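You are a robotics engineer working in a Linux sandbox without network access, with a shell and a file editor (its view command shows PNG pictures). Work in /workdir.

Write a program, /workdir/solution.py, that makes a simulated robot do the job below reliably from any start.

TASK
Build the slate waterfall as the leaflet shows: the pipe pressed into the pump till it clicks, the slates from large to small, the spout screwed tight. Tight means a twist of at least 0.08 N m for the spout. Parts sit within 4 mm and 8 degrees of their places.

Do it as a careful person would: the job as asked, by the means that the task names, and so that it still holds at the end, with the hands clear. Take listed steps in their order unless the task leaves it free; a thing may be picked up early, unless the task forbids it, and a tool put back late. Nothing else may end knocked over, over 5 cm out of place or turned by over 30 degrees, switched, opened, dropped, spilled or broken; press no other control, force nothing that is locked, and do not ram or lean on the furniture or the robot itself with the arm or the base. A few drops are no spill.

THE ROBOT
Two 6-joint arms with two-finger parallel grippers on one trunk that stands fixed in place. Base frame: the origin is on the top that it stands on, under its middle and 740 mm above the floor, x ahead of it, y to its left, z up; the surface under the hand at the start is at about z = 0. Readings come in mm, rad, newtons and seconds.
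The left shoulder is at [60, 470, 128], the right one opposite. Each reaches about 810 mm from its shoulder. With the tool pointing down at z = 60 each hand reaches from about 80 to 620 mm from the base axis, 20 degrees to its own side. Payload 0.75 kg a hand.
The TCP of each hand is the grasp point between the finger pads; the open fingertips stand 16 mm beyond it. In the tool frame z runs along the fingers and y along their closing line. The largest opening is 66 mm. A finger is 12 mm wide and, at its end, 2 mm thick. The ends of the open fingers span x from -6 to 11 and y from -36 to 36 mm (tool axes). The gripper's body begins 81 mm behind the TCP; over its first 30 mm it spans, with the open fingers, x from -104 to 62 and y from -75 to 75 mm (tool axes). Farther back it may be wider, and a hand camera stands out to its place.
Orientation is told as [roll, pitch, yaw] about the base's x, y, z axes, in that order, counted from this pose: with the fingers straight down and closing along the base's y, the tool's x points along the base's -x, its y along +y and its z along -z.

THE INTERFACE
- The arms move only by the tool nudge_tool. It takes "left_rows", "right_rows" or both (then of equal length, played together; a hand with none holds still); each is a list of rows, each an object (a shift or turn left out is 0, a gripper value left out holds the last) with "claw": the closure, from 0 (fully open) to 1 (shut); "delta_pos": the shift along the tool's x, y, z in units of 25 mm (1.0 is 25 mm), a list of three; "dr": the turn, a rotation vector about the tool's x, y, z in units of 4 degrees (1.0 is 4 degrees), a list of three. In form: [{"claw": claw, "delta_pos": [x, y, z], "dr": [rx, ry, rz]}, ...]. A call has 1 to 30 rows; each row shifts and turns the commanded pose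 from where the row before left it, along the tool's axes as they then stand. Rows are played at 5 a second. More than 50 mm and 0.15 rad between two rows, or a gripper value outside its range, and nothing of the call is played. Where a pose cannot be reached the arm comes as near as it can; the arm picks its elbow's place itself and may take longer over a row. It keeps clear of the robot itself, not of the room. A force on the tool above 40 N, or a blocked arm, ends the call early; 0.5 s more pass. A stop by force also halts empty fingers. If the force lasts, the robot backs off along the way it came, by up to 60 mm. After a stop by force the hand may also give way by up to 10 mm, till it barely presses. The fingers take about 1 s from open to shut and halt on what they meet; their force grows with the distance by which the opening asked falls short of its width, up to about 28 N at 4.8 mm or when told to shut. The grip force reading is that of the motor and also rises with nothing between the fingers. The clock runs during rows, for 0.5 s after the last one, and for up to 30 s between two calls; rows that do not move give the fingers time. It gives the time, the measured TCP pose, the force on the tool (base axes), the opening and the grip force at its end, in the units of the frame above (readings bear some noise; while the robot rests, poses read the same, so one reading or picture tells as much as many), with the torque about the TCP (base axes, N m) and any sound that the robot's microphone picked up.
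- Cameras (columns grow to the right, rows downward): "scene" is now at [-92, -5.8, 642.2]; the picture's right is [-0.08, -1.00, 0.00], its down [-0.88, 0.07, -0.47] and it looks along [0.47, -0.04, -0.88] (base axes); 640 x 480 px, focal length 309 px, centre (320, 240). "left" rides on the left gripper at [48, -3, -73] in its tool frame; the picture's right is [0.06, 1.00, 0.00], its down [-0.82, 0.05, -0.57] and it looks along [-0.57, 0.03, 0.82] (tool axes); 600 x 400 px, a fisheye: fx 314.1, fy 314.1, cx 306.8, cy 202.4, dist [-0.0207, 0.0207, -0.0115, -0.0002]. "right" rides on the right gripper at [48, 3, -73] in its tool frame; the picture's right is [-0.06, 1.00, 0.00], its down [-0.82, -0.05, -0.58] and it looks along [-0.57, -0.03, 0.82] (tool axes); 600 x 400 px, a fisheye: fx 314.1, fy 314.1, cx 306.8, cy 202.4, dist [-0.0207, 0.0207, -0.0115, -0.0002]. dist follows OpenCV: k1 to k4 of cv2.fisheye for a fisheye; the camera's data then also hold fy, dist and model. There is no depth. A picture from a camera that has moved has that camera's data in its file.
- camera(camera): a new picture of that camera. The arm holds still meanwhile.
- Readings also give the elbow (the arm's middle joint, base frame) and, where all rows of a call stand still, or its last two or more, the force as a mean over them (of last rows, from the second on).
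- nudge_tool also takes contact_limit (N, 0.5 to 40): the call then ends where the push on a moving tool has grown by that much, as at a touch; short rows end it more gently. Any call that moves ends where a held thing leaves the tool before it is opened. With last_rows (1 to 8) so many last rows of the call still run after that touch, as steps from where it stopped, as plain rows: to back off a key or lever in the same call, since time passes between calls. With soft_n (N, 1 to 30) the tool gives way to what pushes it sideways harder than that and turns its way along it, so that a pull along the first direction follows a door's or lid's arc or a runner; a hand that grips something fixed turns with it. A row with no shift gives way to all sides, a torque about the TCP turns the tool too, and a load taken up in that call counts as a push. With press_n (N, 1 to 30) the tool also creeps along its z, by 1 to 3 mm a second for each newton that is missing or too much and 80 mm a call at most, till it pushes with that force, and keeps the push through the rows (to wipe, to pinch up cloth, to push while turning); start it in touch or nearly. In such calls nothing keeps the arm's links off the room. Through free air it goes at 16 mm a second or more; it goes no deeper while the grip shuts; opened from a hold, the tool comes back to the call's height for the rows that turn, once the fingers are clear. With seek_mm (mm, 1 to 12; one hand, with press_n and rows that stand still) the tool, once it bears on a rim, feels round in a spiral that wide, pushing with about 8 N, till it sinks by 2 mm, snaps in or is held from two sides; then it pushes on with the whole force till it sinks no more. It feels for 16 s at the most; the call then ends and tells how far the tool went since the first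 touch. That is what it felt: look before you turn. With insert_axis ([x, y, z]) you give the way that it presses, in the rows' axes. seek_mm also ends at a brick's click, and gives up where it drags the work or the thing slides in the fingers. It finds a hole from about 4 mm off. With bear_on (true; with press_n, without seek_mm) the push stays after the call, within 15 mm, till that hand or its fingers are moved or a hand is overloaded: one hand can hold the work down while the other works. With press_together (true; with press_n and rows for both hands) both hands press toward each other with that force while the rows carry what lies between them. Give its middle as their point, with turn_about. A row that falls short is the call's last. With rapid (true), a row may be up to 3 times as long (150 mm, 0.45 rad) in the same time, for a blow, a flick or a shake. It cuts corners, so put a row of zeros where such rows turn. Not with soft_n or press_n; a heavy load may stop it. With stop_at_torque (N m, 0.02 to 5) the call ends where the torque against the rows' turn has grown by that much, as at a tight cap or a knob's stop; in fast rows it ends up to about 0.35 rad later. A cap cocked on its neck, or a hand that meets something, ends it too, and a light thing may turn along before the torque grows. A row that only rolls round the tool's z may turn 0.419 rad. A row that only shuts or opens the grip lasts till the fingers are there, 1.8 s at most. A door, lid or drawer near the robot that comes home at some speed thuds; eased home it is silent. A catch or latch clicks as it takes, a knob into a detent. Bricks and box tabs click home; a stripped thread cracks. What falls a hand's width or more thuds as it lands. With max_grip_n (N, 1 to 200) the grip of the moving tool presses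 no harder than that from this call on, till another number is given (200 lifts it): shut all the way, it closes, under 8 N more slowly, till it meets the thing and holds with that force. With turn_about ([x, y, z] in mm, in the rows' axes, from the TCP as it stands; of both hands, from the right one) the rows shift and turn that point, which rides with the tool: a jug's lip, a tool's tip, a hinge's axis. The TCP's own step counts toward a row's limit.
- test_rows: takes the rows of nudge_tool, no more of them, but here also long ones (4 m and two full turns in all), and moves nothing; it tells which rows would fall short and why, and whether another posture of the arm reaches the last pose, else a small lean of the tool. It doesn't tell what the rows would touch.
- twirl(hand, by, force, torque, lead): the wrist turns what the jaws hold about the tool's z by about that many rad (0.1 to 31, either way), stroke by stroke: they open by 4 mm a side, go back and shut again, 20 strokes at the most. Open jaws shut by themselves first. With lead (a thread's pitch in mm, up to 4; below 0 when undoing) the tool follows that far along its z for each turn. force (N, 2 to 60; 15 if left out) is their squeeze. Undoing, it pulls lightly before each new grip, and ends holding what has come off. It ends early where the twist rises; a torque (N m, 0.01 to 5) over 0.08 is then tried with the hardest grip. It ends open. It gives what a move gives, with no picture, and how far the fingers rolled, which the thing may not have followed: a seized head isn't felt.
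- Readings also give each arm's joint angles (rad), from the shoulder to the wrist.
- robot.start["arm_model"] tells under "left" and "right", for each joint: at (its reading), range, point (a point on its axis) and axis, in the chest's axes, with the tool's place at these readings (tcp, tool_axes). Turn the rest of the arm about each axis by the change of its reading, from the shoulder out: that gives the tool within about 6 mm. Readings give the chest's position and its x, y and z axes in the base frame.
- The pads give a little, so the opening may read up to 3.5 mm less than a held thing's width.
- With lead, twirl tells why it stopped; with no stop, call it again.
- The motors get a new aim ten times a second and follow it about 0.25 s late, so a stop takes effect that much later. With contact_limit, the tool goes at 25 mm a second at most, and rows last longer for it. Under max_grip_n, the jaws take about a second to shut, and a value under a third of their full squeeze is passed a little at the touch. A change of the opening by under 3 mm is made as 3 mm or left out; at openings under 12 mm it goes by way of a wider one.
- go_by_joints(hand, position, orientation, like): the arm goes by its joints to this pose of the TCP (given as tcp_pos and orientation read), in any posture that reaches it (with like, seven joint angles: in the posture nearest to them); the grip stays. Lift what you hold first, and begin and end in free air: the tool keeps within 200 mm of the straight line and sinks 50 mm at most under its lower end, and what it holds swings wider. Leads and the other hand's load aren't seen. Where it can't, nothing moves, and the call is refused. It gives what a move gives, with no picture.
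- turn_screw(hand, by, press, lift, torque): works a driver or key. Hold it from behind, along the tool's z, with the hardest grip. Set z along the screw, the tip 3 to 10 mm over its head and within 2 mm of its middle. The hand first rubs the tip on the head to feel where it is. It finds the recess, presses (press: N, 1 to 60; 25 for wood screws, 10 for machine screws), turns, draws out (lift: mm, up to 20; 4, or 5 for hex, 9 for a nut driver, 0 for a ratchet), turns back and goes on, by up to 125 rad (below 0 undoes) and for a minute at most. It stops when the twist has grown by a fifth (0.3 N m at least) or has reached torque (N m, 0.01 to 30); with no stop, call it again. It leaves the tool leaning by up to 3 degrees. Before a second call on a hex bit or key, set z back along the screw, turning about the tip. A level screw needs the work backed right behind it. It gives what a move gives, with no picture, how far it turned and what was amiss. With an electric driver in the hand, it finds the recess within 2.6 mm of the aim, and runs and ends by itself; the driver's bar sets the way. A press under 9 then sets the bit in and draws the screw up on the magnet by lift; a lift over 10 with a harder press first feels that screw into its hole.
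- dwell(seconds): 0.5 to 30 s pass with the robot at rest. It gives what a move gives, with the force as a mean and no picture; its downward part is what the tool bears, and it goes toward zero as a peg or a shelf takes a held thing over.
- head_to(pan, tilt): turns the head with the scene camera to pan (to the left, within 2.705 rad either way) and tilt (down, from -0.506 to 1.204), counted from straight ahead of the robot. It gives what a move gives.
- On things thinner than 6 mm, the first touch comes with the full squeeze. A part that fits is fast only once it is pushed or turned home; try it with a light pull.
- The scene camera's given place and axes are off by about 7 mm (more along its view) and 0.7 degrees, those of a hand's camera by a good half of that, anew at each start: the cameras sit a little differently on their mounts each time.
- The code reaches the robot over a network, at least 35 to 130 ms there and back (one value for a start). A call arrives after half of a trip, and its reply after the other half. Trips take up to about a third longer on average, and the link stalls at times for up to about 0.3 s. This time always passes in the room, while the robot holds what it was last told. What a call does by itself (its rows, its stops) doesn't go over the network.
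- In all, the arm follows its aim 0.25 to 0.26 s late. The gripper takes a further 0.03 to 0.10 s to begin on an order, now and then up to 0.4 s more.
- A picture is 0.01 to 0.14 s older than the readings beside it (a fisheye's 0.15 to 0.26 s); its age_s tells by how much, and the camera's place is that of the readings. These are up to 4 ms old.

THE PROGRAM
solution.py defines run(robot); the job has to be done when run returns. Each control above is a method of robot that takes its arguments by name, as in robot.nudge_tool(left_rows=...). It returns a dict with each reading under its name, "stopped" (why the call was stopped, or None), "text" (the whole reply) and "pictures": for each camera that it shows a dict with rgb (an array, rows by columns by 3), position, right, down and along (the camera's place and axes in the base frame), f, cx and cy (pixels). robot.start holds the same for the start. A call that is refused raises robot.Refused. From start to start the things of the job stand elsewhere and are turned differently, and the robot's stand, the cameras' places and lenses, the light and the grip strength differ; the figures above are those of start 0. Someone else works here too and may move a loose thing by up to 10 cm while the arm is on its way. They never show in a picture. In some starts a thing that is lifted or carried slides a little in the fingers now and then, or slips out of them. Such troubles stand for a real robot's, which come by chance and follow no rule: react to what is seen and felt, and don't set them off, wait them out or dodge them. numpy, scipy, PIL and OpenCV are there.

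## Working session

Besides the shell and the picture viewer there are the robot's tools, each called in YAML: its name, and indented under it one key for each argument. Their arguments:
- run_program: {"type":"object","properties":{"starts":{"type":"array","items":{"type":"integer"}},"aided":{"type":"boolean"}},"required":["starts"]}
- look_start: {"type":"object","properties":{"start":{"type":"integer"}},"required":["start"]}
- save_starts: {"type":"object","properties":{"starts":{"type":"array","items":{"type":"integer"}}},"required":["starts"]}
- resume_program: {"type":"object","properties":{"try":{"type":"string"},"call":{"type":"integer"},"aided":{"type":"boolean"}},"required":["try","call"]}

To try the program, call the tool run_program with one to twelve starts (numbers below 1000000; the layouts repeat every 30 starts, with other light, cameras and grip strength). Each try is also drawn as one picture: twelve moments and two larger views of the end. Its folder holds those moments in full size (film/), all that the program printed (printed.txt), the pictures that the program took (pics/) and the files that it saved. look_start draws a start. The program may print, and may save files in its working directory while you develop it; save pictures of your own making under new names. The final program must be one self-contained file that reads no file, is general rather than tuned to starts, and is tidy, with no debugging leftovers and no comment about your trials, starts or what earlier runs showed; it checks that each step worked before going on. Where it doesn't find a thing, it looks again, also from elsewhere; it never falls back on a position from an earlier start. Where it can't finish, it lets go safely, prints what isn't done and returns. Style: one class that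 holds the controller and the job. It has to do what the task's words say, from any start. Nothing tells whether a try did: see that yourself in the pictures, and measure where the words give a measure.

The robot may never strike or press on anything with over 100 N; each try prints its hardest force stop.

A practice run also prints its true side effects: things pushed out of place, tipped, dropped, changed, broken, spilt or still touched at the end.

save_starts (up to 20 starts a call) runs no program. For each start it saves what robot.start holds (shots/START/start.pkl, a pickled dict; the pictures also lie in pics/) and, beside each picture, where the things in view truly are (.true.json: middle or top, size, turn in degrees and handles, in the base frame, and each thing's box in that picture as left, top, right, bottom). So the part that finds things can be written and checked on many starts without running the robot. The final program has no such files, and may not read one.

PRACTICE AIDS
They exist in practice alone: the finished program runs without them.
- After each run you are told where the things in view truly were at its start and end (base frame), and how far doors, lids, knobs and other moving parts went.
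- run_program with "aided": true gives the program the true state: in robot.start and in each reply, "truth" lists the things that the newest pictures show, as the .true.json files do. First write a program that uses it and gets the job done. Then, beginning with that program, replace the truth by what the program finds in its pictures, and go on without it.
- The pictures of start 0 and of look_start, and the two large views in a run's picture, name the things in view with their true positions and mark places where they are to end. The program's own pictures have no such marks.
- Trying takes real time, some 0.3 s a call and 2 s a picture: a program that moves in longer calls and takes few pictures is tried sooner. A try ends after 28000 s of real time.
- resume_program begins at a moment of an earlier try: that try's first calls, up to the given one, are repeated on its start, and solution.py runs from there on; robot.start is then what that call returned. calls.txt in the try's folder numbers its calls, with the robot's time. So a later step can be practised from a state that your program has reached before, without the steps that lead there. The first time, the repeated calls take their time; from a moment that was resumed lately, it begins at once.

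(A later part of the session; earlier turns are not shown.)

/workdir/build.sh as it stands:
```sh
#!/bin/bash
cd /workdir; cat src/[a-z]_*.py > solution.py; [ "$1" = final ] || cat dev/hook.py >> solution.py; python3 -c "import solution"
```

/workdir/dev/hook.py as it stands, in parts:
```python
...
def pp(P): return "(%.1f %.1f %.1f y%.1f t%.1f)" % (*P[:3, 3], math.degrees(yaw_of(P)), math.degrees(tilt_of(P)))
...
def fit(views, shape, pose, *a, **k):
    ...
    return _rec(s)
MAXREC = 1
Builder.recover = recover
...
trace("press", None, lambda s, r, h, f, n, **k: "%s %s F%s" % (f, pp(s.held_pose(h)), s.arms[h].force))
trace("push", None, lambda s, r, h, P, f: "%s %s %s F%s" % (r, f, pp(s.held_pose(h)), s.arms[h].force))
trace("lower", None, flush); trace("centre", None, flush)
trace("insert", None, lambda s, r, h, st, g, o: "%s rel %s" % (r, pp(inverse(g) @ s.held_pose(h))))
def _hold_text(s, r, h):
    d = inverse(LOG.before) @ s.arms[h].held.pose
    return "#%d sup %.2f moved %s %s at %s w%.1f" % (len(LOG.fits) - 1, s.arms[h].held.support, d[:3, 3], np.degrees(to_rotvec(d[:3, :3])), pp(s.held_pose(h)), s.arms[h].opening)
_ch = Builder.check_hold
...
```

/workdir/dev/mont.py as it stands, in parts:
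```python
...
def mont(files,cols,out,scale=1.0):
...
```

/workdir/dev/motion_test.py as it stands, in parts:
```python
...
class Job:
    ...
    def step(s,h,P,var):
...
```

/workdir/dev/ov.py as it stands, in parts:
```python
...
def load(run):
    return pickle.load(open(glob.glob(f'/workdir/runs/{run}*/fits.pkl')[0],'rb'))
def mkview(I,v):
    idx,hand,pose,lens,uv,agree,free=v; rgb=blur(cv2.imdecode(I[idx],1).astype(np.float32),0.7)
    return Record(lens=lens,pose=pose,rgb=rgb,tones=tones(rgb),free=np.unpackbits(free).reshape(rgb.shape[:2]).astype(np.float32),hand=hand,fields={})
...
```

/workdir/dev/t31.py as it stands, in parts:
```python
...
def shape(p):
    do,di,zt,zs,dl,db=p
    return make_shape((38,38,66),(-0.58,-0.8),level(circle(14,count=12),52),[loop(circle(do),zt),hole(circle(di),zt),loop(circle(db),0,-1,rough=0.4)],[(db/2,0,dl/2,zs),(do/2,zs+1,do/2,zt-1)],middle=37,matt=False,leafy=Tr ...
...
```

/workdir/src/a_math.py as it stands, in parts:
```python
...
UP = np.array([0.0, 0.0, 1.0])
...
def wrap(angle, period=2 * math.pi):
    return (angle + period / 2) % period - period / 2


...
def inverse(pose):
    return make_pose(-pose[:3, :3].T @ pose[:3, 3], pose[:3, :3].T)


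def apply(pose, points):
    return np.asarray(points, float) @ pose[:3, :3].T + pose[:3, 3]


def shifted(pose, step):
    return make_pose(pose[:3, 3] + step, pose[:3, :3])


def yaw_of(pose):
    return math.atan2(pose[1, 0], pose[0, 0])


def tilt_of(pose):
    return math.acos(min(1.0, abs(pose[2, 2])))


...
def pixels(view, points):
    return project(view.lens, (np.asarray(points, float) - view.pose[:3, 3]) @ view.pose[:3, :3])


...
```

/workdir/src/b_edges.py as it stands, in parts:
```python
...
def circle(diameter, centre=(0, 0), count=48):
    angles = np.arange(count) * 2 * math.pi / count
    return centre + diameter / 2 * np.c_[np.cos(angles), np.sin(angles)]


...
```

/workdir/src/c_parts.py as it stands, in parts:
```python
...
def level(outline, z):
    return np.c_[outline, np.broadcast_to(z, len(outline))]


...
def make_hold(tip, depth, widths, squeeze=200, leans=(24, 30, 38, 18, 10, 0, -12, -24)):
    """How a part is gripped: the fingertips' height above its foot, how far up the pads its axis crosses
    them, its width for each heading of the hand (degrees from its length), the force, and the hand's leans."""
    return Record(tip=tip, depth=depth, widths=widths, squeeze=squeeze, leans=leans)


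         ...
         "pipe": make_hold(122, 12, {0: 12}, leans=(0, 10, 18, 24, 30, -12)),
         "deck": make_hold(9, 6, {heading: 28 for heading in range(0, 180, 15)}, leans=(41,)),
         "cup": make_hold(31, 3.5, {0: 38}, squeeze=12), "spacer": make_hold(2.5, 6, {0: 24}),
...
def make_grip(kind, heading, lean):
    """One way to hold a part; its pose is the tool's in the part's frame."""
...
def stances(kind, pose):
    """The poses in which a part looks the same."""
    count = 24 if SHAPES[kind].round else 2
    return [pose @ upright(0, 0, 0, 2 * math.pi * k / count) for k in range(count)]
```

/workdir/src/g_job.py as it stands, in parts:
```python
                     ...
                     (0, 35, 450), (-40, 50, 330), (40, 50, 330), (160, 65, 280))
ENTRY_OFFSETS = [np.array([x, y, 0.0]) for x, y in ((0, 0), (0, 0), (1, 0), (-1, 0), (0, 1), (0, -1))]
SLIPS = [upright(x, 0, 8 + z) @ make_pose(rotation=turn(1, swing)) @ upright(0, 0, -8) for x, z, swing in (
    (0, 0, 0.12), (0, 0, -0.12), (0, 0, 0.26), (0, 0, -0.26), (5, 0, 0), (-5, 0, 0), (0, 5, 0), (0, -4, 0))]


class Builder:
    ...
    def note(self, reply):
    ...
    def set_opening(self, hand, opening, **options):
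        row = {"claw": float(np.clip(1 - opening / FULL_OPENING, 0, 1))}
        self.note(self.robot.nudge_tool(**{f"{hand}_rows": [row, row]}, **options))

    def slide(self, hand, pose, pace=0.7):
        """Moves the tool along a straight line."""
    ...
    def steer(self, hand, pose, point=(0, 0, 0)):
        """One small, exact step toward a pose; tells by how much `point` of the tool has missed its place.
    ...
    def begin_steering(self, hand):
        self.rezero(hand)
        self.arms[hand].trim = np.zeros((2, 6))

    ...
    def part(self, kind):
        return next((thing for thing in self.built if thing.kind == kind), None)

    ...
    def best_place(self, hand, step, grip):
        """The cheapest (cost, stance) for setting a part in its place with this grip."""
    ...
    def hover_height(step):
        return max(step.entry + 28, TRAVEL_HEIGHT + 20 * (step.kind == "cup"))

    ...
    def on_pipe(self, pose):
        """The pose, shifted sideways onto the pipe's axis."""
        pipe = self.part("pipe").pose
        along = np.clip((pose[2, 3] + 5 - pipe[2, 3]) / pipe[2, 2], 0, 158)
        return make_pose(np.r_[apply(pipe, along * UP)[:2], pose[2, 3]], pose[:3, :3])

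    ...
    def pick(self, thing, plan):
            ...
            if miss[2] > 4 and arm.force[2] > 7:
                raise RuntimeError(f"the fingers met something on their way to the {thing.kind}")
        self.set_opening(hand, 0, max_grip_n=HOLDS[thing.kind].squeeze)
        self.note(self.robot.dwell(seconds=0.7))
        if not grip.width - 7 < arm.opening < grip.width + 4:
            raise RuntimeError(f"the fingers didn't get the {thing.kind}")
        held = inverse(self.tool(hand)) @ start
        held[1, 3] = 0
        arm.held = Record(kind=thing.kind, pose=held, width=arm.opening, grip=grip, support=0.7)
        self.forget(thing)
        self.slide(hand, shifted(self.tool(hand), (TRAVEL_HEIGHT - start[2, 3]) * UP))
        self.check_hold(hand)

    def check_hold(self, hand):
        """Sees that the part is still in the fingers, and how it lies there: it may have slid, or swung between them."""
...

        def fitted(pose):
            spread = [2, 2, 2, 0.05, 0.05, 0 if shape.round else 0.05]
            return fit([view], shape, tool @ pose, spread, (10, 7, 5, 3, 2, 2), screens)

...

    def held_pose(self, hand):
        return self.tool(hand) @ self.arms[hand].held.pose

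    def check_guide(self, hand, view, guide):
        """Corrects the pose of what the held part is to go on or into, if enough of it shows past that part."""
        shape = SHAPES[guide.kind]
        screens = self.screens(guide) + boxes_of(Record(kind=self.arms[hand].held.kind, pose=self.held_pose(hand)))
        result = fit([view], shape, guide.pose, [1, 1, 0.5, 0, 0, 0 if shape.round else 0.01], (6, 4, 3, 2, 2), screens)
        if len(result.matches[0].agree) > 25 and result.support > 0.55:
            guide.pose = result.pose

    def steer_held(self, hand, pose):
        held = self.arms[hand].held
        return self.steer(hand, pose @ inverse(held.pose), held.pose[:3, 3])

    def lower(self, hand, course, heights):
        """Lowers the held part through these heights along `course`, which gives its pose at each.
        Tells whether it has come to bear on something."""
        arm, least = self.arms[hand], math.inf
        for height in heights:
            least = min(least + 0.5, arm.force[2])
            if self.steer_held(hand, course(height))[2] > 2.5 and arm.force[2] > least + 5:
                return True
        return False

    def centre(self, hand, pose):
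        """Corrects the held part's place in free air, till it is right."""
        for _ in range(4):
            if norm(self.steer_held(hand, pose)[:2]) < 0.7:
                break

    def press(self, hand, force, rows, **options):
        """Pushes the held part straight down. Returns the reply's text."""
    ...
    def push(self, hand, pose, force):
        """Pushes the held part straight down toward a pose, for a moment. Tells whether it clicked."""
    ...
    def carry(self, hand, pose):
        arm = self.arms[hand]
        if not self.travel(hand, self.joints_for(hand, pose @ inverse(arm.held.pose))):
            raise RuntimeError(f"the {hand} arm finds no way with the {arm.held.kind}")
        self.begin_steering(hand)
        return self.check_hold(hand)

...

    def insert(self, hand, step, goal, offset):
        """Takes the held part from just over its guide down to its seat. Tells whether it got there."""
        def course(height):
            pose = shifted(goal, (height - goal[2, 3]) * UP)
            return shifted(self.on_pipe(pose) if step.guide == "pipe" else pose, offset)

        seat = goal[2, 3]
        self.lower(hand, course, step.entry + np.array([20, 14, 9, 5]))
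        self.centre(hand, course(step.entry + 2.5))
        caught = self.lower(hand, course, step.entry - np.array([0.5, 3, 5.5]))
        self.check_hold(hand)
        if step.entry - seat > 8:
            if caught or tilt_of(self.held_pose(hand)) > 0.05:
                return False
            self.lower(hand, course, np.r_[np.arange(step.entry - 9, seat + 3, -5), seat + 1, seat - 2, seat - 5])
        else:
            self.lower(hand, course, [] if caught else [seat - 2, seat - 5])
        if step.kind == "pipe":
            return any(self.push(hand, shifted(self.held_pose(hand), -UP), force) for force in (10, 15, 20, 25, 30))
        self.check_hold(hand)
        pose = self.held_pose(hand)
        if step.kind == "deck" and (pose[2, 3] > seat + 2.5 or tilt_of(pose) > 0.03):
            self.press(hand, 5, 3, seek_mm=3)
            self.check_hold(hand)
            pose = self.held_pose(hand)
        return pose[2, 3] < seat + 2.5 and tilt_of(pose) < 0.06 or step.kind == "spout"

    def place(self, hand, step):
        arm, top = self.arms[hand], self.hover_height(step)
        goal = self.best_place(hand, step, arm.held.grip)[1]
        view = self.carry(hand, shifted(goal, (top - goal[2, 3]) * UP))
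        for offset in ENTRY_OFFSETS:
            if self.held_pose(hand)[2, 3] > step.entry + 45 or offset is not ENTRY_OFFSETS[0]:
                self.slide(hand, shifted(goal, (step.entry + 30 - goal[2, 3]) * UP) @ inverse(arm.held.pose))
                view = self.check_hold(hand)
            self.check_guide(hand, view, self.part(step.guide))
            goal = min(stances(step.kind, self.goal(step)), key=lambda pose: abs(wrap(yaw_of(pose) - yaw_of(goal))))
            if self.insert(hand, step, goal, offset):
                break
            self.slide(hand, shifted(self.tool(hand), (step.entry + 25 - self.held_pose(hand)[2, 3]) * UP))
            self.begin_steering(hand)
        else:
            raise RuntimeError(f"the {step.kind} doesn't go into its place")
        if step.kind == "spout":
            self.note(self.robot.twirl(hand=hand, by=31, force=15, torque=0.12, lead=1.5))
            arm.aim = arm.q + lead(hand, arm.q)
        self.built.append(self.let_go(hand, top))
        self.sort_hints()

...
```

```bash
cd /workdir && W=220 ./lg 032 | sed -n '/install ======== pipe/,/install ======== deck/p' | head -40; W=200 ./lg 032 'install|TROUBLE|REPLY|insert|relay'
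```

```text
 255 install ======== pipe
 262 confirm -> True left pipe (155.7 323.4 5.0 y0.0 t0.0) 1.88 #71 true riser pipe [158.0, 322.0, 84.0] y-101
 262 pick pipe left lean 0 w 12 cost 0.2 from (155.7 323.4 5.0 y-60.0 t0.0) to (177.7 11.0 26.0 y-73.0 t0.0)
 270 fit#72 pick pipe sup 0.80 seen 1.00 moved [ 0.9  0.2 -0.6] [ 0.2 -0.1  0. ]
 279 steps 171:0.8,-0.1,0.0|2 161:0.5,-0.2,-0.2|3 153:0.7,-0.3,0.9|2 146:-0.8,0.4,-0.4|2 140:-0.6,0.4,-0.4|2 135:-0.1,-0.4,-0.3|2 131:-0.4,0.5,0.4|2
 285 check_hold -> #73 sup 0.91 moved [ 3.3 -0.2 -1.3] [ 0.  -0.6 -0. ] at (157.8 321.3 98.1 y-60.1 t0.4) w10.7
 285 pick -> width 10.7
 285 place left
 291 check_hold -> #74 sup 0.93 moved [-0.3 -0.  -0.4] [0.  0.2 0. ] at (177.3 12.0 99.0 y-72.9 t0.3) w10.7
 294 check_hold -> #75 sup 0.97 moved [-2.9 -0.  -1.7] [-0.   1.8  0. ] at (176.1 15.3 67.5 y-72.9 t2.2) w10.7
 294 fit#76 check_guide pump sup 0.85 seen 0.56 moved [ 0.6 -1.4  0.1] [-0.  -0.  -0.1]
 298 lower -> 60:0.7,2.3,-0.3|1 54:-0.0,-0.2,-0.4|2 49:0.5,0.6,0.1|2 45:0.6,0.1,-0.3|1
 301 centre -> 42:-1.1,-0.6,-1.1|1 42:-1.7,0.7,-1.1|-0 42:-1.3,0.6,-0.1|-3 42:1.0,0.4,0.0|-1
 303 lower -> 40:-0.3,-1.4,2.4|1 37:0.6,-0.5,0.7|2 34:0.7,0.0,1.3|5
 304 check_hold -> #77 sup 0.97 moved [1.8 0.2 0.4] [ 0.1 -0.8 -0. ] at (179.4 8.8 36.2 y-73.2 t0.7) w10.7
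 306 lower -> CONTACT 31:1.0,-2.4,5.2|3 27:2.1,-6.7,9.3|15
 309 push -> False 10 (180.4 3.3 36.2 y-73.0 t1.6) F[ 0.2 -0.1  0.1]
 312 push -> False 15 (180.1 5.1 35.8 y-72.9 t1.3) F[-0.2  0.1 -1.3]
 315 push -> False 20 (179.5 7.3 32.4 y-72.9 t0.7) F[-0.2  0.  -1. ]
 317 push -> False 25 (178.1 12.2 24.3 y-73.0 t0.8) F[-0.4  0.1 -3.9]
 320 push -> False 30 (176.3 17.4 14.0 y-73.1 t2.2) F[ 0.9 -0.2 -2.3]
 320 insert -> False rel (-8.1 0.3 -12.0 y-0.0 t2.2)
 326 check_hold -> #86 sup 0.97 moved [0. 0. 0.] [0. 0. 0.] at (177.4 11.9 69.0 y-73.1 t0.6) w10.7
 326 fit#87 check_guide pump sup 0.81 seen 0.63 moved [0.1 0.1 0. ] [-0. -0.  0.]
 329 lower -> 60:-0.2,0.9,-0.6|1 54:0.2,-0.5,1.4|2 49:-0.8,0.9,-1.3|1 45:-0.6,0.7,-2.7|1
 332 centre -> 42:-0.5,0.7,-0.3|-2 42:0.4,-0.6,-0.3|-0 42:0.3,0.2,0.5|-3
 334 lower -> 40:-0.3,-0.8,1.6|2 37:0.2,1.1,0.6|1 34:0.6,-0.3,1.9|3
 335 check_hold -> #96 sup 0.97 moved [0. 0. 0.] [0. 0. 0.] at (178.4 10.2 36.1 y-73.1 t0.1) w10.7
 339 lower -> 31:0.2,-0.9,0.5|1 27:0.2,0.0,-2.2|0 24:-0.3,-0.6,0.7|1 21:0.1,0.2,-0.2|1
 342 push -> False 10 (176.8 16.0 10.4 y-73.3 t1.6) F[-0.7 -1.7 -3.1]
 344 push -> False 15 (176.5 17.2 9.6 y-73.3 t1.8) F[-0.7  0.8 -1.5]
 347 push -> False 20 (175.6 21.8 3.6 y-73.4 t2.7) F[ 0.4  1.  -2.7]
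 350 push -> False 25 (173.7 26.1 -6.3 y-73.4 t4.1) F[-0.4  0.5 -3. ]
 353 push -> False 30 (172.4 29.9 -16.9 y-73.4 t5.3) F[ 1.  -0.4 -2. ]
 353 insert -> False rel (-21.0 0.0 -42.9 y-0.4 t5.3)
 359 check_hold -> #105 sup 0.97 moved [0. 0. 0.] [0. 0. 0.] at (178.4 11.1 69.1 y-73.0 t0.4) w10.7
 359 fit#106 check_guide pump sup 0.37 seen 0.63 moved [ 0.3  0.3 -0. ] [-0. -0. -0.]
 362 lower -> 60:-0.9,0.1,-0.5|1 54:-1.1,-0.3,-1.0|0 49:-0.1,0.3,-1.4|1 45:0.4,0.1,-1.5|1
 363 centre -> 42:-0.5,-0.0,-1.2|1
 366 lower -> 40:-0.1,0.9,-0.4|0 37:0.2,1.1,-0.3|1 34:0.3,0.4,2.0|-0
 105 install ======== pump
 118 TROUBLE in pick the pump isn't where it was
 173 insert -> True rel (0.6 -0.3 0.2 y-0.1 t0.1)
 188 install ======== jacket
 241 insert -> True rel (-0.2 -0.1 -0.0 y0.1 t0.5)
 255 install ======== pipe
 320 insert -> False rel (-8.1 0.3 -12.0 y-0.0 t2.2)
 353 insert -> False rel (-21.0 0.0 -42.9 y-0.4 t5.3)
 385 insert -> False rel (-24.1 4.2 -56.1 y-0.1 t6.3)
 417 insert -> False rel (-23.7 1.1 -50.9 y0.0 t6.3)
 448 insert -> False rel (-27.8 1.6 -55.2 y0.2 t6.5)
 481 insert -> False rel (-22.1 3.1 -49.5 y-0.3 t6.1)
 484 TROUBLE in place the pipe doesn't go into its place
```

```bash
cd /workdir && python3 dev/ov.py 032_ 73 74 75 76 77 78f
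```

```text
(no output)
```

View /workdir/view/a.png

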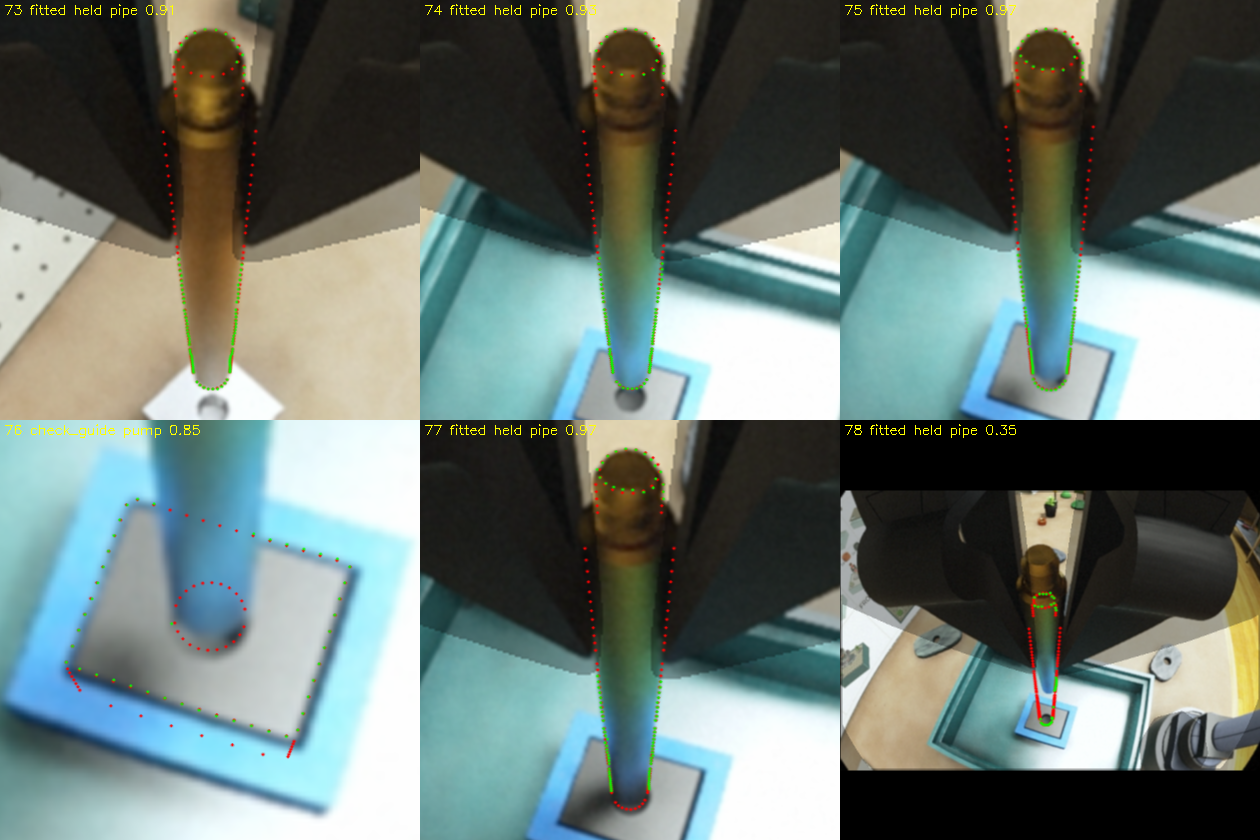

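```bash
cd /workdir && python3 - <<'E'
p='src/c_parts.py'; s=open(p).read()
s=s.replace('''         "deck": make_hold(''','''         "stud": make_hold(149.5, 3, {0: 8}),
         "deck": make_hold(''')
open(p,'w').write(s)
p='src/g_job.py'; s=open(p).read()
a=s.index("        def fitted(pose):"); b=s.index("    def held_pose")
s=s[:a]+'''        def fitted(pose, looseness=1.0, reaches=(10, 7, 5, 3, 2, 2)):
            spread = np.array([2, 2, 2, 0.05, 0.05, 0 if shape.round else 0.05]) * looseness
            return fit([view], shape, tool @ pose, spread, reaches, screens)

        best = fitted(held.pose) if held.support is None else fitted(held.pose, 0.03, (2, 2))
        usual = held.support or 0.75
        for slip in SLIPS if best.support < usual - 0.15 else ():
            result = fitted(slip @ held.pose)
            if result.support > max(best.support + 0.08, usual - 0.15) and result.seen > 0.6 * best.seen:
                best = result
        if best.support > usual - 0.2:
            held.pose, held.support = inverse(tool) @ best.pose, min(best.support, 0.9)
        return view

'''+s[b:]
s=s.replace("grip=grip, support=0.7)","grip=grip, support=None)")
s=s.replace('''    (0, 0, 0.12), (0, 0, -0.12),''','''    (0, 0, 0), (0, 0, 0.12), (0, 0, -0.12),''').replace("(0, 5, 0), (0, -4, 0))]","\n    (0, 5, 0), (0, -4, 0))]").replace(", \n",",\n")
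s=s.replace('''            if self.steer_held(hand, course(height))[2] > 2.5 and arm.force[2] > least + 5:
''','''            if self.steer_held(hand, course(height))[2] > (2.2 if arm.force[2] > least + 5 else 3.6):
''').replace('''            least = min(least + 0.5, arm.force[2])
            if self.steer_held(hand, course(height))[2] > (2.2 if arm.force[2] > least + 5 else 3.6):
''','''            least = min(least + 0.5, arm.force[2])
            behind = self.steer_held(hand, course(height))[2]
            if behind > (2.2 if arm.force[2] > least + 5 else 3.6):
''')
s=s.replace('''ENTRY_OFFSETS = [np.array([x, y, 0.0]) for x, y in ((0, 0), (0, 0), (1, 0), (-1, 0), (0, 1), (0, -1))]''',
'''ENTRY_OFFSETS = level(np.vstack([np.zeros((2, 2)), circle(2.4, count=6)[[0, 3, 1, 4, 2, 5]]]), 0)''')
a=s.index("    def insert("); b=s.index("        if step.kind == \"spout\":\n            self.note(self.robot.twirl")
s=s[:a]+'''    def enter(self, hand, course, entry):
        """Taps the held part at the opening of its guide, a little aside each time, till it goes in."""
        for offset in ENTRY_OFFSETS:
            def aside(height):
                return shifted(course(height), offset)

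            self.centre(hand, aside(entry + 2.5))
            self.lower(hand, aside, entry - np.array([0.5, 3, 5.5, 8]))
            if self.held_pose(hand)[2, 3] < entry - 4.5:
                return True
            self.steer_held(hand, aside(entry + 7))
        return False

    def insert(self, hand, step, goal):
        """Takes the held part from just over its guide down to its seat. Tells whether it got there."""
        def course(height):
            pose = shifted(goal, (height - goal[2, 3]) * UP)
            return self.on_pipe(pose) if step.guide == "pipe" else pose

        seat = goal[2, 3]
        self.lower(hand, course, step.entry + np.array([20, 14, 9, 5]))
        if not self.enter(hand, course, step.entry):
            return False
        self.check_hold(hand)
        pose = self.held_pose(hand)
        if pose[2, 3] > step.entry - 4 or tilt_of(pose) > 0.06:
            return False
        self.lower(hand, course, [height for height in np.r_[np.arange(step.entry - 12, seat + 3, -5), seat + 1, seat - 2, seat - 5]
                                  if height < pose[2, 3]])
        self.check_hold(hand)
        pose = self.held_pose(hand)
        if step.kind == "deck" and (pose[2, 3] > seat + 2.5 or tilt_of(pose) > 0.03):
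            self.press(hand, 5, 3, seek_mm=3)
            self.check_hold(hand)
            pose = self.held_pose(hand)
        return pose[2, 3] < seat + (6 if step.kind in ("pipe", "spout") else 2.5) and tilt_of(pose) < 0.06

    def press_home(self, hand):
        """Takes the pipe by its stud, so that the fingertips bear on its shoulder, and pushes till it clicks."""
        arm, pipe = self.arms[hand], self.held_pose(hand)
        tool = pipe @ make_grip("stud", 0, arm.held.grip.lean).pose
        self.set_opening(hand, 22)
        self.slide(hand, shifted(tool, 5 * UP))
        self.begin_steering(hand)
        for rise in (2, 0):
            self.steer(hand, shifted(tool, rise * UP))
        self.set_opening(hand, 0, max_grip_n=10)
        arm.held.pose, arm.held.width = inverse(self.tool(hand)) @ pipe, arm.opening
        return any(self.push(hand, shifted(pipe, -4 * UP), force) for force in (8, 12, 16, 20, 25, 30))

    def place(self, hand, step):
        arm, top = self.arms[hand], self.hover_height(step)
        goal = self.best_place(hand, step, arm.held.grip)[1]
        view = self.carry(hand, shifted(goal, (top - goal[2, 3]) * UP))
        for attempt in range(3):
            if self.held_pose(hand)[2, 3] > step.entry + 45 or attempt:
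                self.slide(hand, shifted(goal, (step.entry + 30 - goal[2, 3]) * UP) @ inverse(arm.held.pose))
                view = self.check_hold(hand)
            self.check_guide(hand, view, self.part(step.guide))
            goal = min(stances(step.kind, self.goal(step)), key=lambda pose: abs(wrap(yaw_of(pose) - yaw_of(goal))))
            if self.insert(hand, step, goal):
                break
            self.slide(hand, shifted(self.tool(hand), (step.entry + 25 - self.held_pose(hand)[2, 3]) * UP))
            self.begin_steering(hand)
        else:
            raise RuntimeError(f"the {step.kind} doesn't go into its place")
        if step.kind == "pipe":
            self.press_home(hand)
'''+s[b:]
open(p,'w').write(s)
p='dev/hook.py'; s=open(p).read()
s=s.replace("lambda s, r, h, st, g, o:","lambda s, r, h, st, g:").replace('''"%s %s %s F%s" % (r, f, pp(s.held_pose(h)), s.arms[h].force)''','''"%s %s %s F%s w%.1f" % (r, f, pp(s.held_pose(h)), s.arms[h].force, s.arms[h].opening)''').replace("s.arms[h].held.support, d","s.arms[h].held.support or 0, d")
s=s.replace("MAXREC = 1","MAXREC = 2")
open(p,'w').write(s)
E
./build.sh; W=220 ./lg 032 | sed -n '/install ======== pump/,/ 173 /p' | head -8
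```

```text
 105 install ======== pump
 110 confirm -> True left pump (395.7 78.1 0.0 y79.9 t0.0) 1.86 #30 true cordless pump [396.0, 75.0, 17.0] y-100
 110 pick pump left lean 18 w 32 cost 2.0 from (395.7 78.1 0.0 y-100.1 t0.0) to (178.1 11.5 6.0 y1.9 t0.0)
 118 fit#31 pick pump sup 0.46 seen 1.00 moved [-0.1 -0.1 -0.5] [ 0.  0. -0.]
 118 TROUBLE in pick the pump isn't where it was
 118 recover 
 126 confirm -> False left pump (395.7 78.1 0.0 y79.9 t0.0) 1.86 #32
 130 confirm -> True left pump (398.6 27.7 0.0 y80.4 t0.0) 1.92 #36 true cordless pump [398.0, 25.0, 17.0] y-100
```

run_program:
  starts: [60]
  aided: true

```text
start 60: the program ran to its end; ended at 528 s after 456 calls; force stops 0; side effects: none; picture: runs/033_start60/film.png
truly, at the start (base frame, mm): waterfall basin middle [178.0, 9.0, 28.0], turned 2.0 degrees; cordless pump middle [396.0, 75.0, 17.0], turned -100.0 degrees; filter jacket middle [35.0, 168.0, 13.0], turned -119.0 degrees; basin deck middle [334.0, 295.0, 11.0], turned -90.0 degrees; largest slate middle [189.0, -203.0, 5.0], turned -84.0 degrees; spacer middle [347.0, -129.0, 7.0], turned -92.0 degrees; large slate middle [414.0, -182.0, 5.0], turned -84.0 degrees; spacer middle [355.0, -453.0, 7.0], turned 47.0 degrees; middle slate middle [386.0, -47.0, 5.0], turned 47.0 degrees; spacer middle [357.0, -303.0, 7.0], turned -123.0 degrees; small slate middle [31.0, -131.0, 5.0], turned -117.0 degrees; spacer middle [438.0, -363.0, 7.0], turned -86.0 degrees; smallest slate middle [276.0, -313.0, 5.0], turned 160.0 degrees; plant cup middle [161.0, -342.0, 33.0], turned -166.0 degrees; plant cup middle [349.0, -509.0, 33.0], turned -8.0 degrees; riser pipe middle [158.0, 322.0, 84.0], turned -101.0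 degrees
truly, at the end (base frame, mm): waterfall basin middle [178.0, 9.0, 28.0], turned 2.0 degrees; cordless pump middle [177.0, 9.0, 23.0], turned 2.0 degrees; filter jacket middle [176.0, 10.0, 25.0], turned 2.0 degrees; basin deck middle [334.0, 295.0, 11.0], turned -90.0 degrees; largest slate middle [189.0, -203.0, 5.0], turned -84.0 degrees; spacer middle [347.0, -129.0, 7.0], turned -92.0 degrees; large slate middle [414.0, -182.0, 5.0], turned -84.0 degrees; spacer middle [355.0, -453.0, 7.0], turned 47.0 degrees; middle slate middle [386.0, -47.0, 5.0], turned 47.0 degrees; spacer middle [357.0, -303.0, 7.0], turned -123.0 degrees; small slate middle [31.0, -131.0, 5.0], turned -117.0 degrees; spacer middle [438.0, -363.0, 7.0], turned -86.0 degrees; smallest slate middle [276.0, -313.0, 5.0], turned 160.0 degrees; plant cup middle [161.0, -342.0, 33.0], turned -166.0 degrees; plant cup middle [349.0, -509.0, 33.0], turned -8.0 degrees; riser pipe middle [182.0, -115.0, 6.0], turned -119.0 degrees
SystemError("the pipe isn't seen in its place")
END t=527 cpu=12 pics=49
```

```bash
cd /workdir && W=220 ./lg 033 | sed -n '/install ======== pipe/,/install ======== deck/p' | head -32; W=200 ./lg 033 'install|TROUBLE|REPLY|insert|relay'
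```

```text
 236 install ======== pipe
 242 confirm -> True left pipe (155.6 323.2 5.0 y0.0 t0.0) 1.82 #68 true riser pipe [158.0, 322.0, 84.0] y-101
 242 pick pipe left lean 0 w 12 cost 0.2 from (155.6 323.2 5.0 y-60.0 t0.0) to (177.4 10.7 26.0 y-73.1 t0.0)
 250 fit#69 pick pipe sup 0.82 seen 1.00 moved [ 1.4  0.  -1.1] [ 0.2 -0.   0. ]
 260 steps 171:-0.1,-0.0,-0.4|2 161:-0.2,0.6,-0.2|2 153:-0.1,0.1,-0.4|2 146:-0.2,0.2,-0.1|2 140:-0.2,-0.1,-0.3|2 135:0.8,-0.0,-0.4|2 131:0.5,-0.8,0.1|2
 266 check_hold -> #70 sup 0.90 moved [ 3.1 -0.1 -0.8] [-0.1 -0.8 -0. ] at (157.9 321.7 98.1 y-60.0 t0.3) w10.7
 266 pick -> width 10.7
 266 place left
 271 check_hold -> #71 sup 0.90 moved [-0.1 -0.  -0. ] [0. 0. 0.] at (177.9 11.3 99.3 y-72.9 t0.2) w10.7
 274 check_hold -> #72 sup 0.90 moved [-0.1  0.  -0. ] [0. 0. 0.] at (177.1 12.9 68.4 y-73.1 t0.6) w10.7
 274 fit#73 check_guide pump sup 0.70 seen 0.61 moved [-0.9 -1.3  0.2] [-0. -0.  0.]
 278 lower -> 60:0.3,0.4,-0.7|2 54:0.2,-0.1,-0.2|1 49:-0.5,0.4,-0.8|2 45:-0.2,-0.0,-0.7|2
 280 centre -> 42:1.4,-0.9,0.6|1 42:0.5,0.3,-1.1|-2
 282 lower -> CONTACT 40:0.1,0.6,-0.1|1 37:0.1,-0.1,2.3|0 34:0.2,-0.0,3.7|4
 284 centre -> 47:0.0,0.0,-0.6|-2 42:-1.3,-0.4,-2.8|2 42:0.2,-0.1,1.4|-3
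 287 lower -> CONTACT 40:0.9,-0.6,-0.8|2 37:0.4,-1.2,1.1|3 34:0.6,-1.7,3.5|11
 291 centre -> 47:0.1,1.3,-2.1|-2 42:-1.0,0.7,-0.3|1 42:-1.2,-0.0,-0.6|2 42:0.7,0.5,-0.7|-2 42:-1.3,0.5,-0.9|1
 294 lower -> CONTACT 40:-0.6,-0.2,0.4|1 37:0.2,0.8,1.1|9 34:1.0,-1.6,3.4|10
 298 centre -> 47:-1.3,1.1,-1.8|-2 42:-0.6,1.7,-0.5|2 42:-0.9,1.1,-0.1|-1 42:1.3,0.2,-1.4|-4 42:0.6,-0.4,0.6|-2
 300 lower -> CONTACT 40:-1.0,0.4,0.6|1 37:-0.9,0.5,1.0|3 34:-0.1,-1.9,3.2|9
 302 centre -> 47:-0.1,0.1,-2.8|-3 42:0.2,0.5,-0.9|1
 304 lower -> CONTACT 40:0.8,-0.2,2.3|0 37:0.4,-1.5,0.8|8 34:0.5,-2.0,3.3|9
 307 centre -> 47:0.9,-0.1,-4.0|-2 42:-0.9,0.1,-0.8|1 42:-0.3,0.2,-0.7|0
 309 lower -> CONTACT 40:0.2,0.4,-1.1|-1 37:-0.7,0.0,0.8|5 34:0.5,-2.7,3.2|10
 311 centre -> 47:0.2,0.0,-2.9|-3 42:-0.2,-0.1,-2.2|1
 313 lower -> CONTACT 40:-0.1,-0.1,-0.2|0 37:-0.0,0.0,0.8|3 34:0.0,-1.2,3.2|7
 315 centre -> 47:0.4,1.5,-2.9|-3 42:0.4,-0.0,-1.0|-1
 317 lower -> CONTACT 40:0.1,1.3,-1.8|0 37:0.2,1.1,0.8|2 34:0.1,-1.6,2.9|10
 318 insert -> False rel (-0.3 0.9 18.1 y0.0 t0.3)
 323 check_hold -> #83 sup 0.90 moved [-9.  0.  1.] [0. 4. 0.] at (174.7 19.5 71.0 y-73.0 t4.3) w10.7
 323 fit#84 check_guide pump sup 0.86 seen 0.53 moved [ 0.  -0.1  0.2] [-0.  -0.   0.1]
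 327 lower -> 47:0.2,1.6,-2.9|-3 60:1.6,0.9,-1.0|1 54:-0.9,0.4,-1.2|1 49:-0.9,-0.2,-1.4|2 45:-0.3,0.1,-0.8|2
 103 install ======== pump
 153 insert -> True rel (0.1 -0.6 0.1 y-0.2 t0.3)
 168 install ======== jacket
 222 insert -> True rel (0.2 -0.8 -0.1 y0.4 t0.4)
 236 install ======== pipe
 318 insert -> False rel (-0.3 0.9 18.1 y0.0 t0.3)
 376 insert -> False rel (2.1 0.6 18.2 y0.1 t0.3)
 415 insert -> False rel (-23.8 3.0 10.8 y-0.2 t11.9)
 418 TROUBLE in place the pipe doesn't go into its place
 468 insert -> False rel (-13.4 -1.1 2.3 y-0.3 t6.0)
 486 insert -> True rel (2.6 0.7 4.8 y-0.2 t0.6)
```

```bash
cd /workdir && W=200 ./lg 033 | sed -n '/ 376 insert/,$p' | grep -v centre | cut -c1-170 | head -50; python3 dev/ov.py 033_ 69 70 72 73 83 84
```

```text
 376 insert -> False rel (2.1 0.6 18.2 y0.1 t0.3)
 381 check_hold -> #94 sup 0.85 moved [-17.    0.6   1.1] [0.4 6.5 0. ] at (172.5 27.7 69.3 y-72.8 t7.0) w10.7
 381 fit#95 check_guide pump sup 0.80 seen 0.49 moved [-0.  1.  0.] [ 0.  -0.  -0.1]
 385 lower -> 47:0.5,-0.8,-2.8|-3 60:-1.9,0.7,-0.9|1 54:-0.5,-0.1,-1.2|2 49:0.4,0.7,-1.2|0 45:0.5,0.6,-1.7|1
 389 lower -> CONTACT 40:0.3,0.2,0.6|2 37:0.8,-0.3,1.0|3 34:1.2,-2.1,3.3|6 32:1.6,-3.9,5.7|10
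 393 lower -> CONTACT 40:0.1,1.2,1.0|2 37:0.1,-0.3,0.8|4 34:0.7,-3.9,3.3|10
 400 lower -> CONTACT 40:-0.5,-0.1,-2.0|6 37:-0.0,-0.9,0.5|4 34:0.8,-3.6,2.8|9
 404 lower -> CONTACT 40:-1.1,1.0,-0.0|0 37:-0.9,2.1,0.1|4 34:-0.4,-0.7,2.5|7
 412 lower -> 40:-0.5,1.7,-2.7|2 37:0.6,0.1,-0.2|0 34:0.6,0.3,2.3|2 32:1.5,-1.9,2.4|5
 413 check_hold -> #105 sup 0.78 moved [-9.5  2.1  0.9] [ 1.   3.1 -0. ] at (177.9 20.0 34.9 y-73.0 t2.9) w10.7
 414 lower -> CONTACT 27:4.0,-1.3,7.1|5
 415 check_hold -> #115 sup 0.81 moved [-25.6  -0.5   3.2] [-0.3 12.7 -0.3] at (172.4 34.0 36.8 y-73.3 t11.9) w10.8
 415 insert -> False rel (-23.8 3.0 10.8 y-0.2 t11.9)
 418 TROUBLE in place the pipe doesn't go into its place
 418 recover 
 421 place left
 425 check_hold -> #116 sup 0.79 moved [ 0.  -0.2 -0. ] [-0.1 -0.   0. ] at (176.9 12.8 97.0 y-72.9 t0.6) w10.7
 428 check_hold -> #117 sup 0.83 moved [-0.  -0.2 -0. ] [-0.1  0.  -0. ] at (175.5 12.6 70.5 y-72.9 t0.4) w10.7
 428 fit#118 check_guide pump sup 0.00 seen 0.03 moved [ 0.1  0.2 -0. ] [-0.  0.  0.]
 431 lower -> 60:-0.7,1.1,-1.9|1 54:-0.5,1.7,-1.3|2 49:0.8,0.7,0.3|0 45:0.9,-0.1,-0.7|1
 435 lower -> CONTACT 40:-0.5,0.3,-1.4|3 37:0.2,0.0,0.9|3 34:1.6,-2.6,3.1|6 32:2.0,-5.8,5.6|10
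 440 lower -> CONTACT 40:0.6,0.1,-1.6|6 37:0.7,-0.4,0.9|5 34:1.1,-1.3,3.3|7
 447 lower -> CONTACT 40:-0.7,2.1,-0.5|-0 37:0.0,-1.3,0.4|6 34:0.6,-2.2,2.8|8
 452 lower -> CONTACT 40:-0.7,0.5,-2.2|3 37:-0.6,0.5,0.3|3 34:0.7,-2.3,2.6|7
 460 lower -> CONTACT 40:-1.2,1.4,0.5|0 37:-0.3,0.1,0.1|4 34:0.5,-2.0,2.1|6 32:1.8,-6.0,4.3|10
 467 lower -> 40:0.2,2.4,-3.5|1 37:-2.2,1.2,-1.8|0 34:0.8,0.6,-0.5|1 32:1.7,-2.6,1.5|5
 468 check_hold -> #128 sup 0.87 moved [-16.5  -1.2  -4.8] [-0.5  6.4 -0. ] at (171.6 22.8 28.3 y-73.3 t6.0) w10.7
 468 insert -> False rel (-13.4 -1.1 2.3 y-0.3 t6.0)
 474 check_hold -> #138 sup 0.70 moved [ 0. -0. -0.] [-0. -0.  0.] at (177.1 14.6 66.6 y-72.8 t1.0) w10.7
 474 fit#139 check_guide pump sup 0.00 seen 0.00 moved [0. 0. 0.] [0. 0. 0.]
 477 lower -> 60:0.3,1.7,-2.3|1 54:-0.8,1.5,-2.5|0 49:1.1,0.7,-0.6|1 45:-1.8,-0.9,0.9|2
 483 lower -> 40:-1.0,-0.0,-1.7|0 37:-1.1,0.6,-0.1|0 34:0.5,0.6,-0.7|1 32:0.0,0.2,-0.6|1
 484 check_hold -> #140 sup 0.71 moved [-0.  -0.1  0. ] [-0.  0. -0.] at (176.5 11.3 31.0 y-73.2 t0.2) w10.7
 485 lower -> CONTACT 27:1.5,-3.1,4.1|6
 486 check_hold -> #141 sup 0.69 moved [ 0.  -0.2  0. ] [-0.1 -0.  -0. ] at (178.0 8.0 30.8 y-73.3 t0.6) w10.7
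 486 insert -> True rel (2.6 0.7 4.8 y-0.2 t0.6)
 493 steps 198:-0.7,-0.5,0.1|2 196:0.4,-0.3,-0.3|2
 498 push -> False 8 (176.8 12.2 20.6 y-73.2 t0.7) F[-0.9  0.  -2.4] w0.0
 501 push -> False 12 (176.3 12.2 17.7 y-73.2 t0.7) F[ 0.3 -1.1 -2. ] w0.0
 504 push -> False 16 (176.8 12.7 17.7 y-73.2 t0.8) F[-0.1 -0.2 -2.4] w0.0
 507 push -> False 20 (176.6 13.2 17.7 y-73.2 t0.7) F[ 0.1  0.4 -2.3] w0.0
 510 push -> False 25 (176.5 13.6 18.8 y-73.2 t0.8) F[-0.3 -1.2 -2. ] w0.0
 512 push -> False 30 (177.5 10.9 19.7 y-73.2 t0.5) F[ 1.2 -4.3 -0.1] w0.0
 527 fit#145 measure pipe sup 0.15 seen 1.00 moved [-0.5 -2.3 -1.1] [-0.7 -0.1  0. ] rel (-3.0 -0.6 18.5 y-75.2 t0.6)
 527 inspect -> left basin (178.2 11.5 -0.1 y2.0 t0.0) true waterfall basin [178.0, 9.0, 28.0] y2
```

View /workdir/view/a.png

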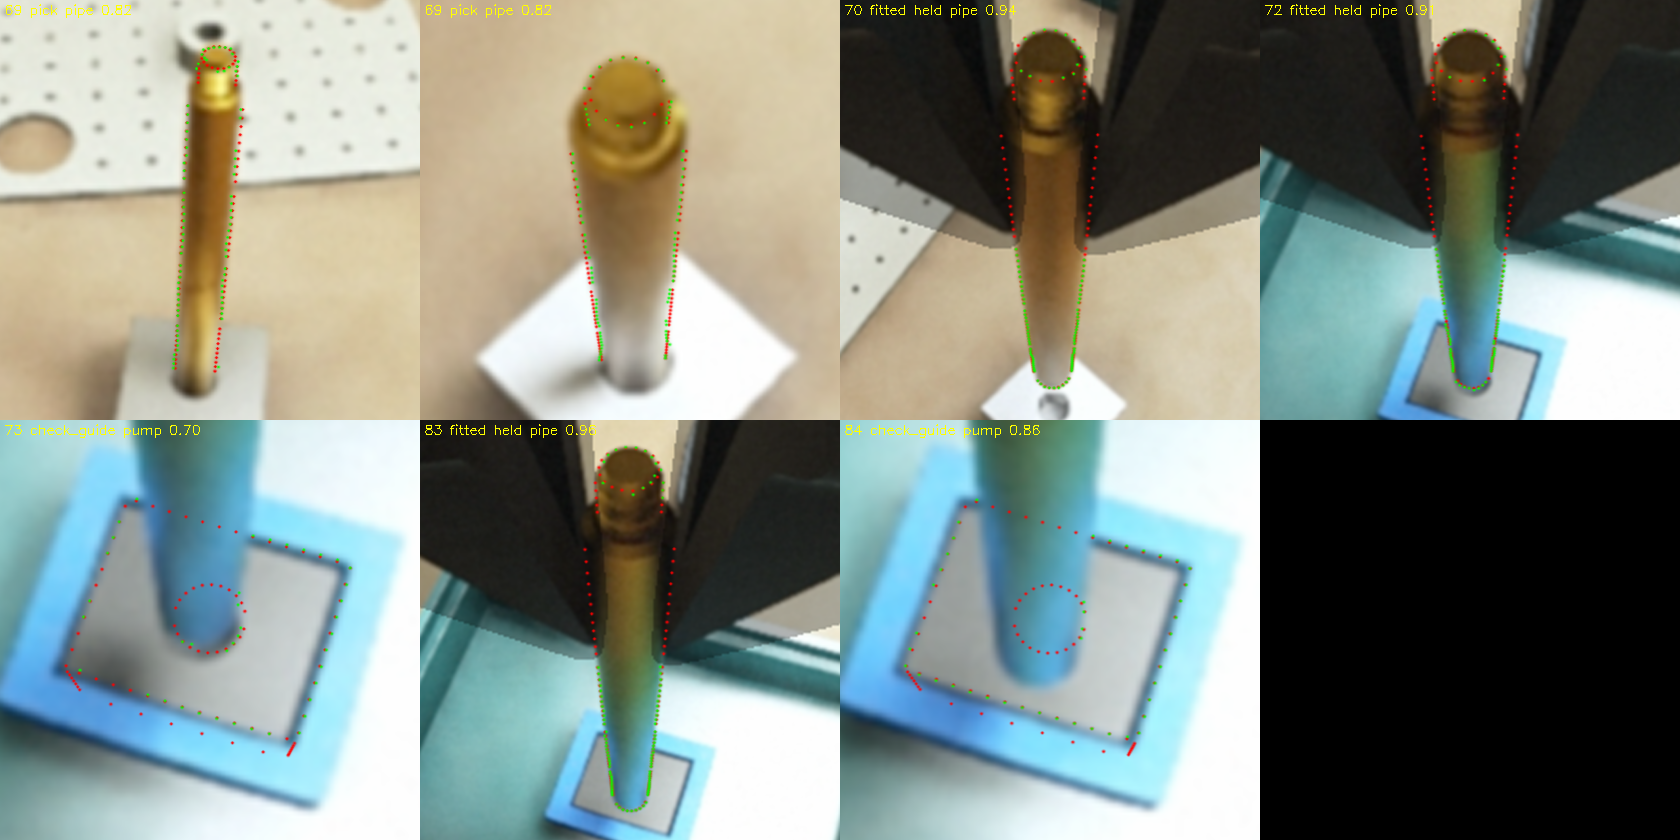

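```bash
cd /workdir && W=150 ./lg 033 | sed -n '/install ======== pump/,/install ======== jacket/p' | grep -E "check_hold|fit#"; W=150 ./lg 027 | sed -n '/install ======== pipe/,/install ======== deck/p' | grep -E "check_hold|fit#"; python3 - <<'E'
import sys; sys.path.insert(0,'dev')
from ov import *
ims=[]
F,I=load('033_')
f=[f for f in F if f['kind']=='pump' and f['who']=='fitted'][0]
def crop(I,f,pt,r,pose=None):
    V=mkview(I,f['views'][-1]); c=pixels(V,apply(f['pose'],pt)); im=cv2.imdecode(I[f['views'][-1][0]],1)[:,:,::-1].copy()
    im=cv2.getRectSubPix(im,(2*r,2*r),(float(c[0]),float(c[1]))); im=cv2.resize(im,(500,500),interpolation=cv2.INTER_CUBIC)[::-1,::-1]
    return np.uint8(255*(im/255)**.6)
ims.append(crop(I,f,(0,0,34),45))
F,I=load('027_')
for n in (70,72): ims.append(crop(I,F[n],(0,0,0),70) if F[n]['views'][0][2][2,3]>0 else ims[0])
F,I=load('028_')
for n in (65,67,69): ims.append(crop(I,F[n],(0,0,0),60))
mont(ims,3,'view/a.png')
E
```

```text
 116 fit#33 pick pump sup 0.79 seen 0.97 moved [ 0.   0.3 -1.2] [0.  0.  1.4]
 130 check_hold -> #34 sup 0.83 moved [ 0.1 -0.1  1.2] [-0.3 -0.   0.1] at (396.0 80.4 97.9 y-99.0 t0.7) w31.6
 138 check_hold -> #35 sup 0.71 moved [-0. -0. -0.] [-0.  0.  0.] at (176.6 12.7 96.8 y2.0 t0.5) w31.6
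 141 check_hold -> #36 sup 0.73 moved [-0. -0. -0.] [-0. -0.  0.] at (176.7 12.5 40.6 y2.0 t0.7) w31.6
 141 fit#37 check_guide basin sup 0.93 seen 0.25 moved [-0.1  0.5  0.3] [0. 0. 0.]
 150 check_hold -> #38 sup 0.71 moved [-0. -0. -0.] [-0.  0.  0.] at (177.9 11.8 6.2 y1.7 t0.2) w31.6
 153 check_hold -> #39 sup 0.76 moved [-0. -0. -0.] [-0.  0.  0.] at (178.1 11.5 6.1 y1.8 t0.3) w31.6
 168 fit#43 measure pump sup 0.91 seen 1.00 moved [-0.5  0.3  0.4] [0.4 0.2 0. ] rel (-0.3 -0.3 6.3 y-0.2 t0.1)
 251 fit#67 pick pipe sup 0.89 seen 0.96 moved [ 0.5  0.1 -0.5] [0. 0. 0.]
 267 check_hold -> #68 sup 0.96 moved [ 2.6 -0.1  0.1] [ 0.1 -0.7  0. ] at (156.9 323.2 99.4 y75.0 t0.3) w10.7
 281 check_hold -> #69 sup 0.94 moved [-1.4 -0.1  1.2] [-0.1  0.  -0. ] at (181.6 10.4 100.4 y-148.3 t0.7) w10.7
 284 check_hold -> #70 sup 0.93 moved [-0.4  0.   0.4] [ 0.  -0.1 -0. ] at (179.7 12.1 68.1 y-148.6 t0.3) w10.7
 284 fit#71 check_guide pump sup 0.79 seen 0.46 moved [0.6 0.1 0.1] [ 0.   0.  -0.2]
 293 check_hold -> #72 sup 0.82 moved [ 1.2 -0.  -0.6] [-0.  -0.7 -0. ] at (177.8 10.6 32.7 y-148.7 t0.5) w10.7
 313 check_hold -> #81 sup 0.69 moved [-1.4 -1.  -1.8] [-1.4  0.9  0. ] at (178.0 10.5 24.4 y-149.5 t1.9) w10.8
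 332 fit#85 measure pipe sup 0.87 seen 1.00 moved [-0.6 -0.1  2.2] [ 1.5  0.7 -0. ] rel (0.5 -0.5 26.7 y-151.6 t0.3)
```

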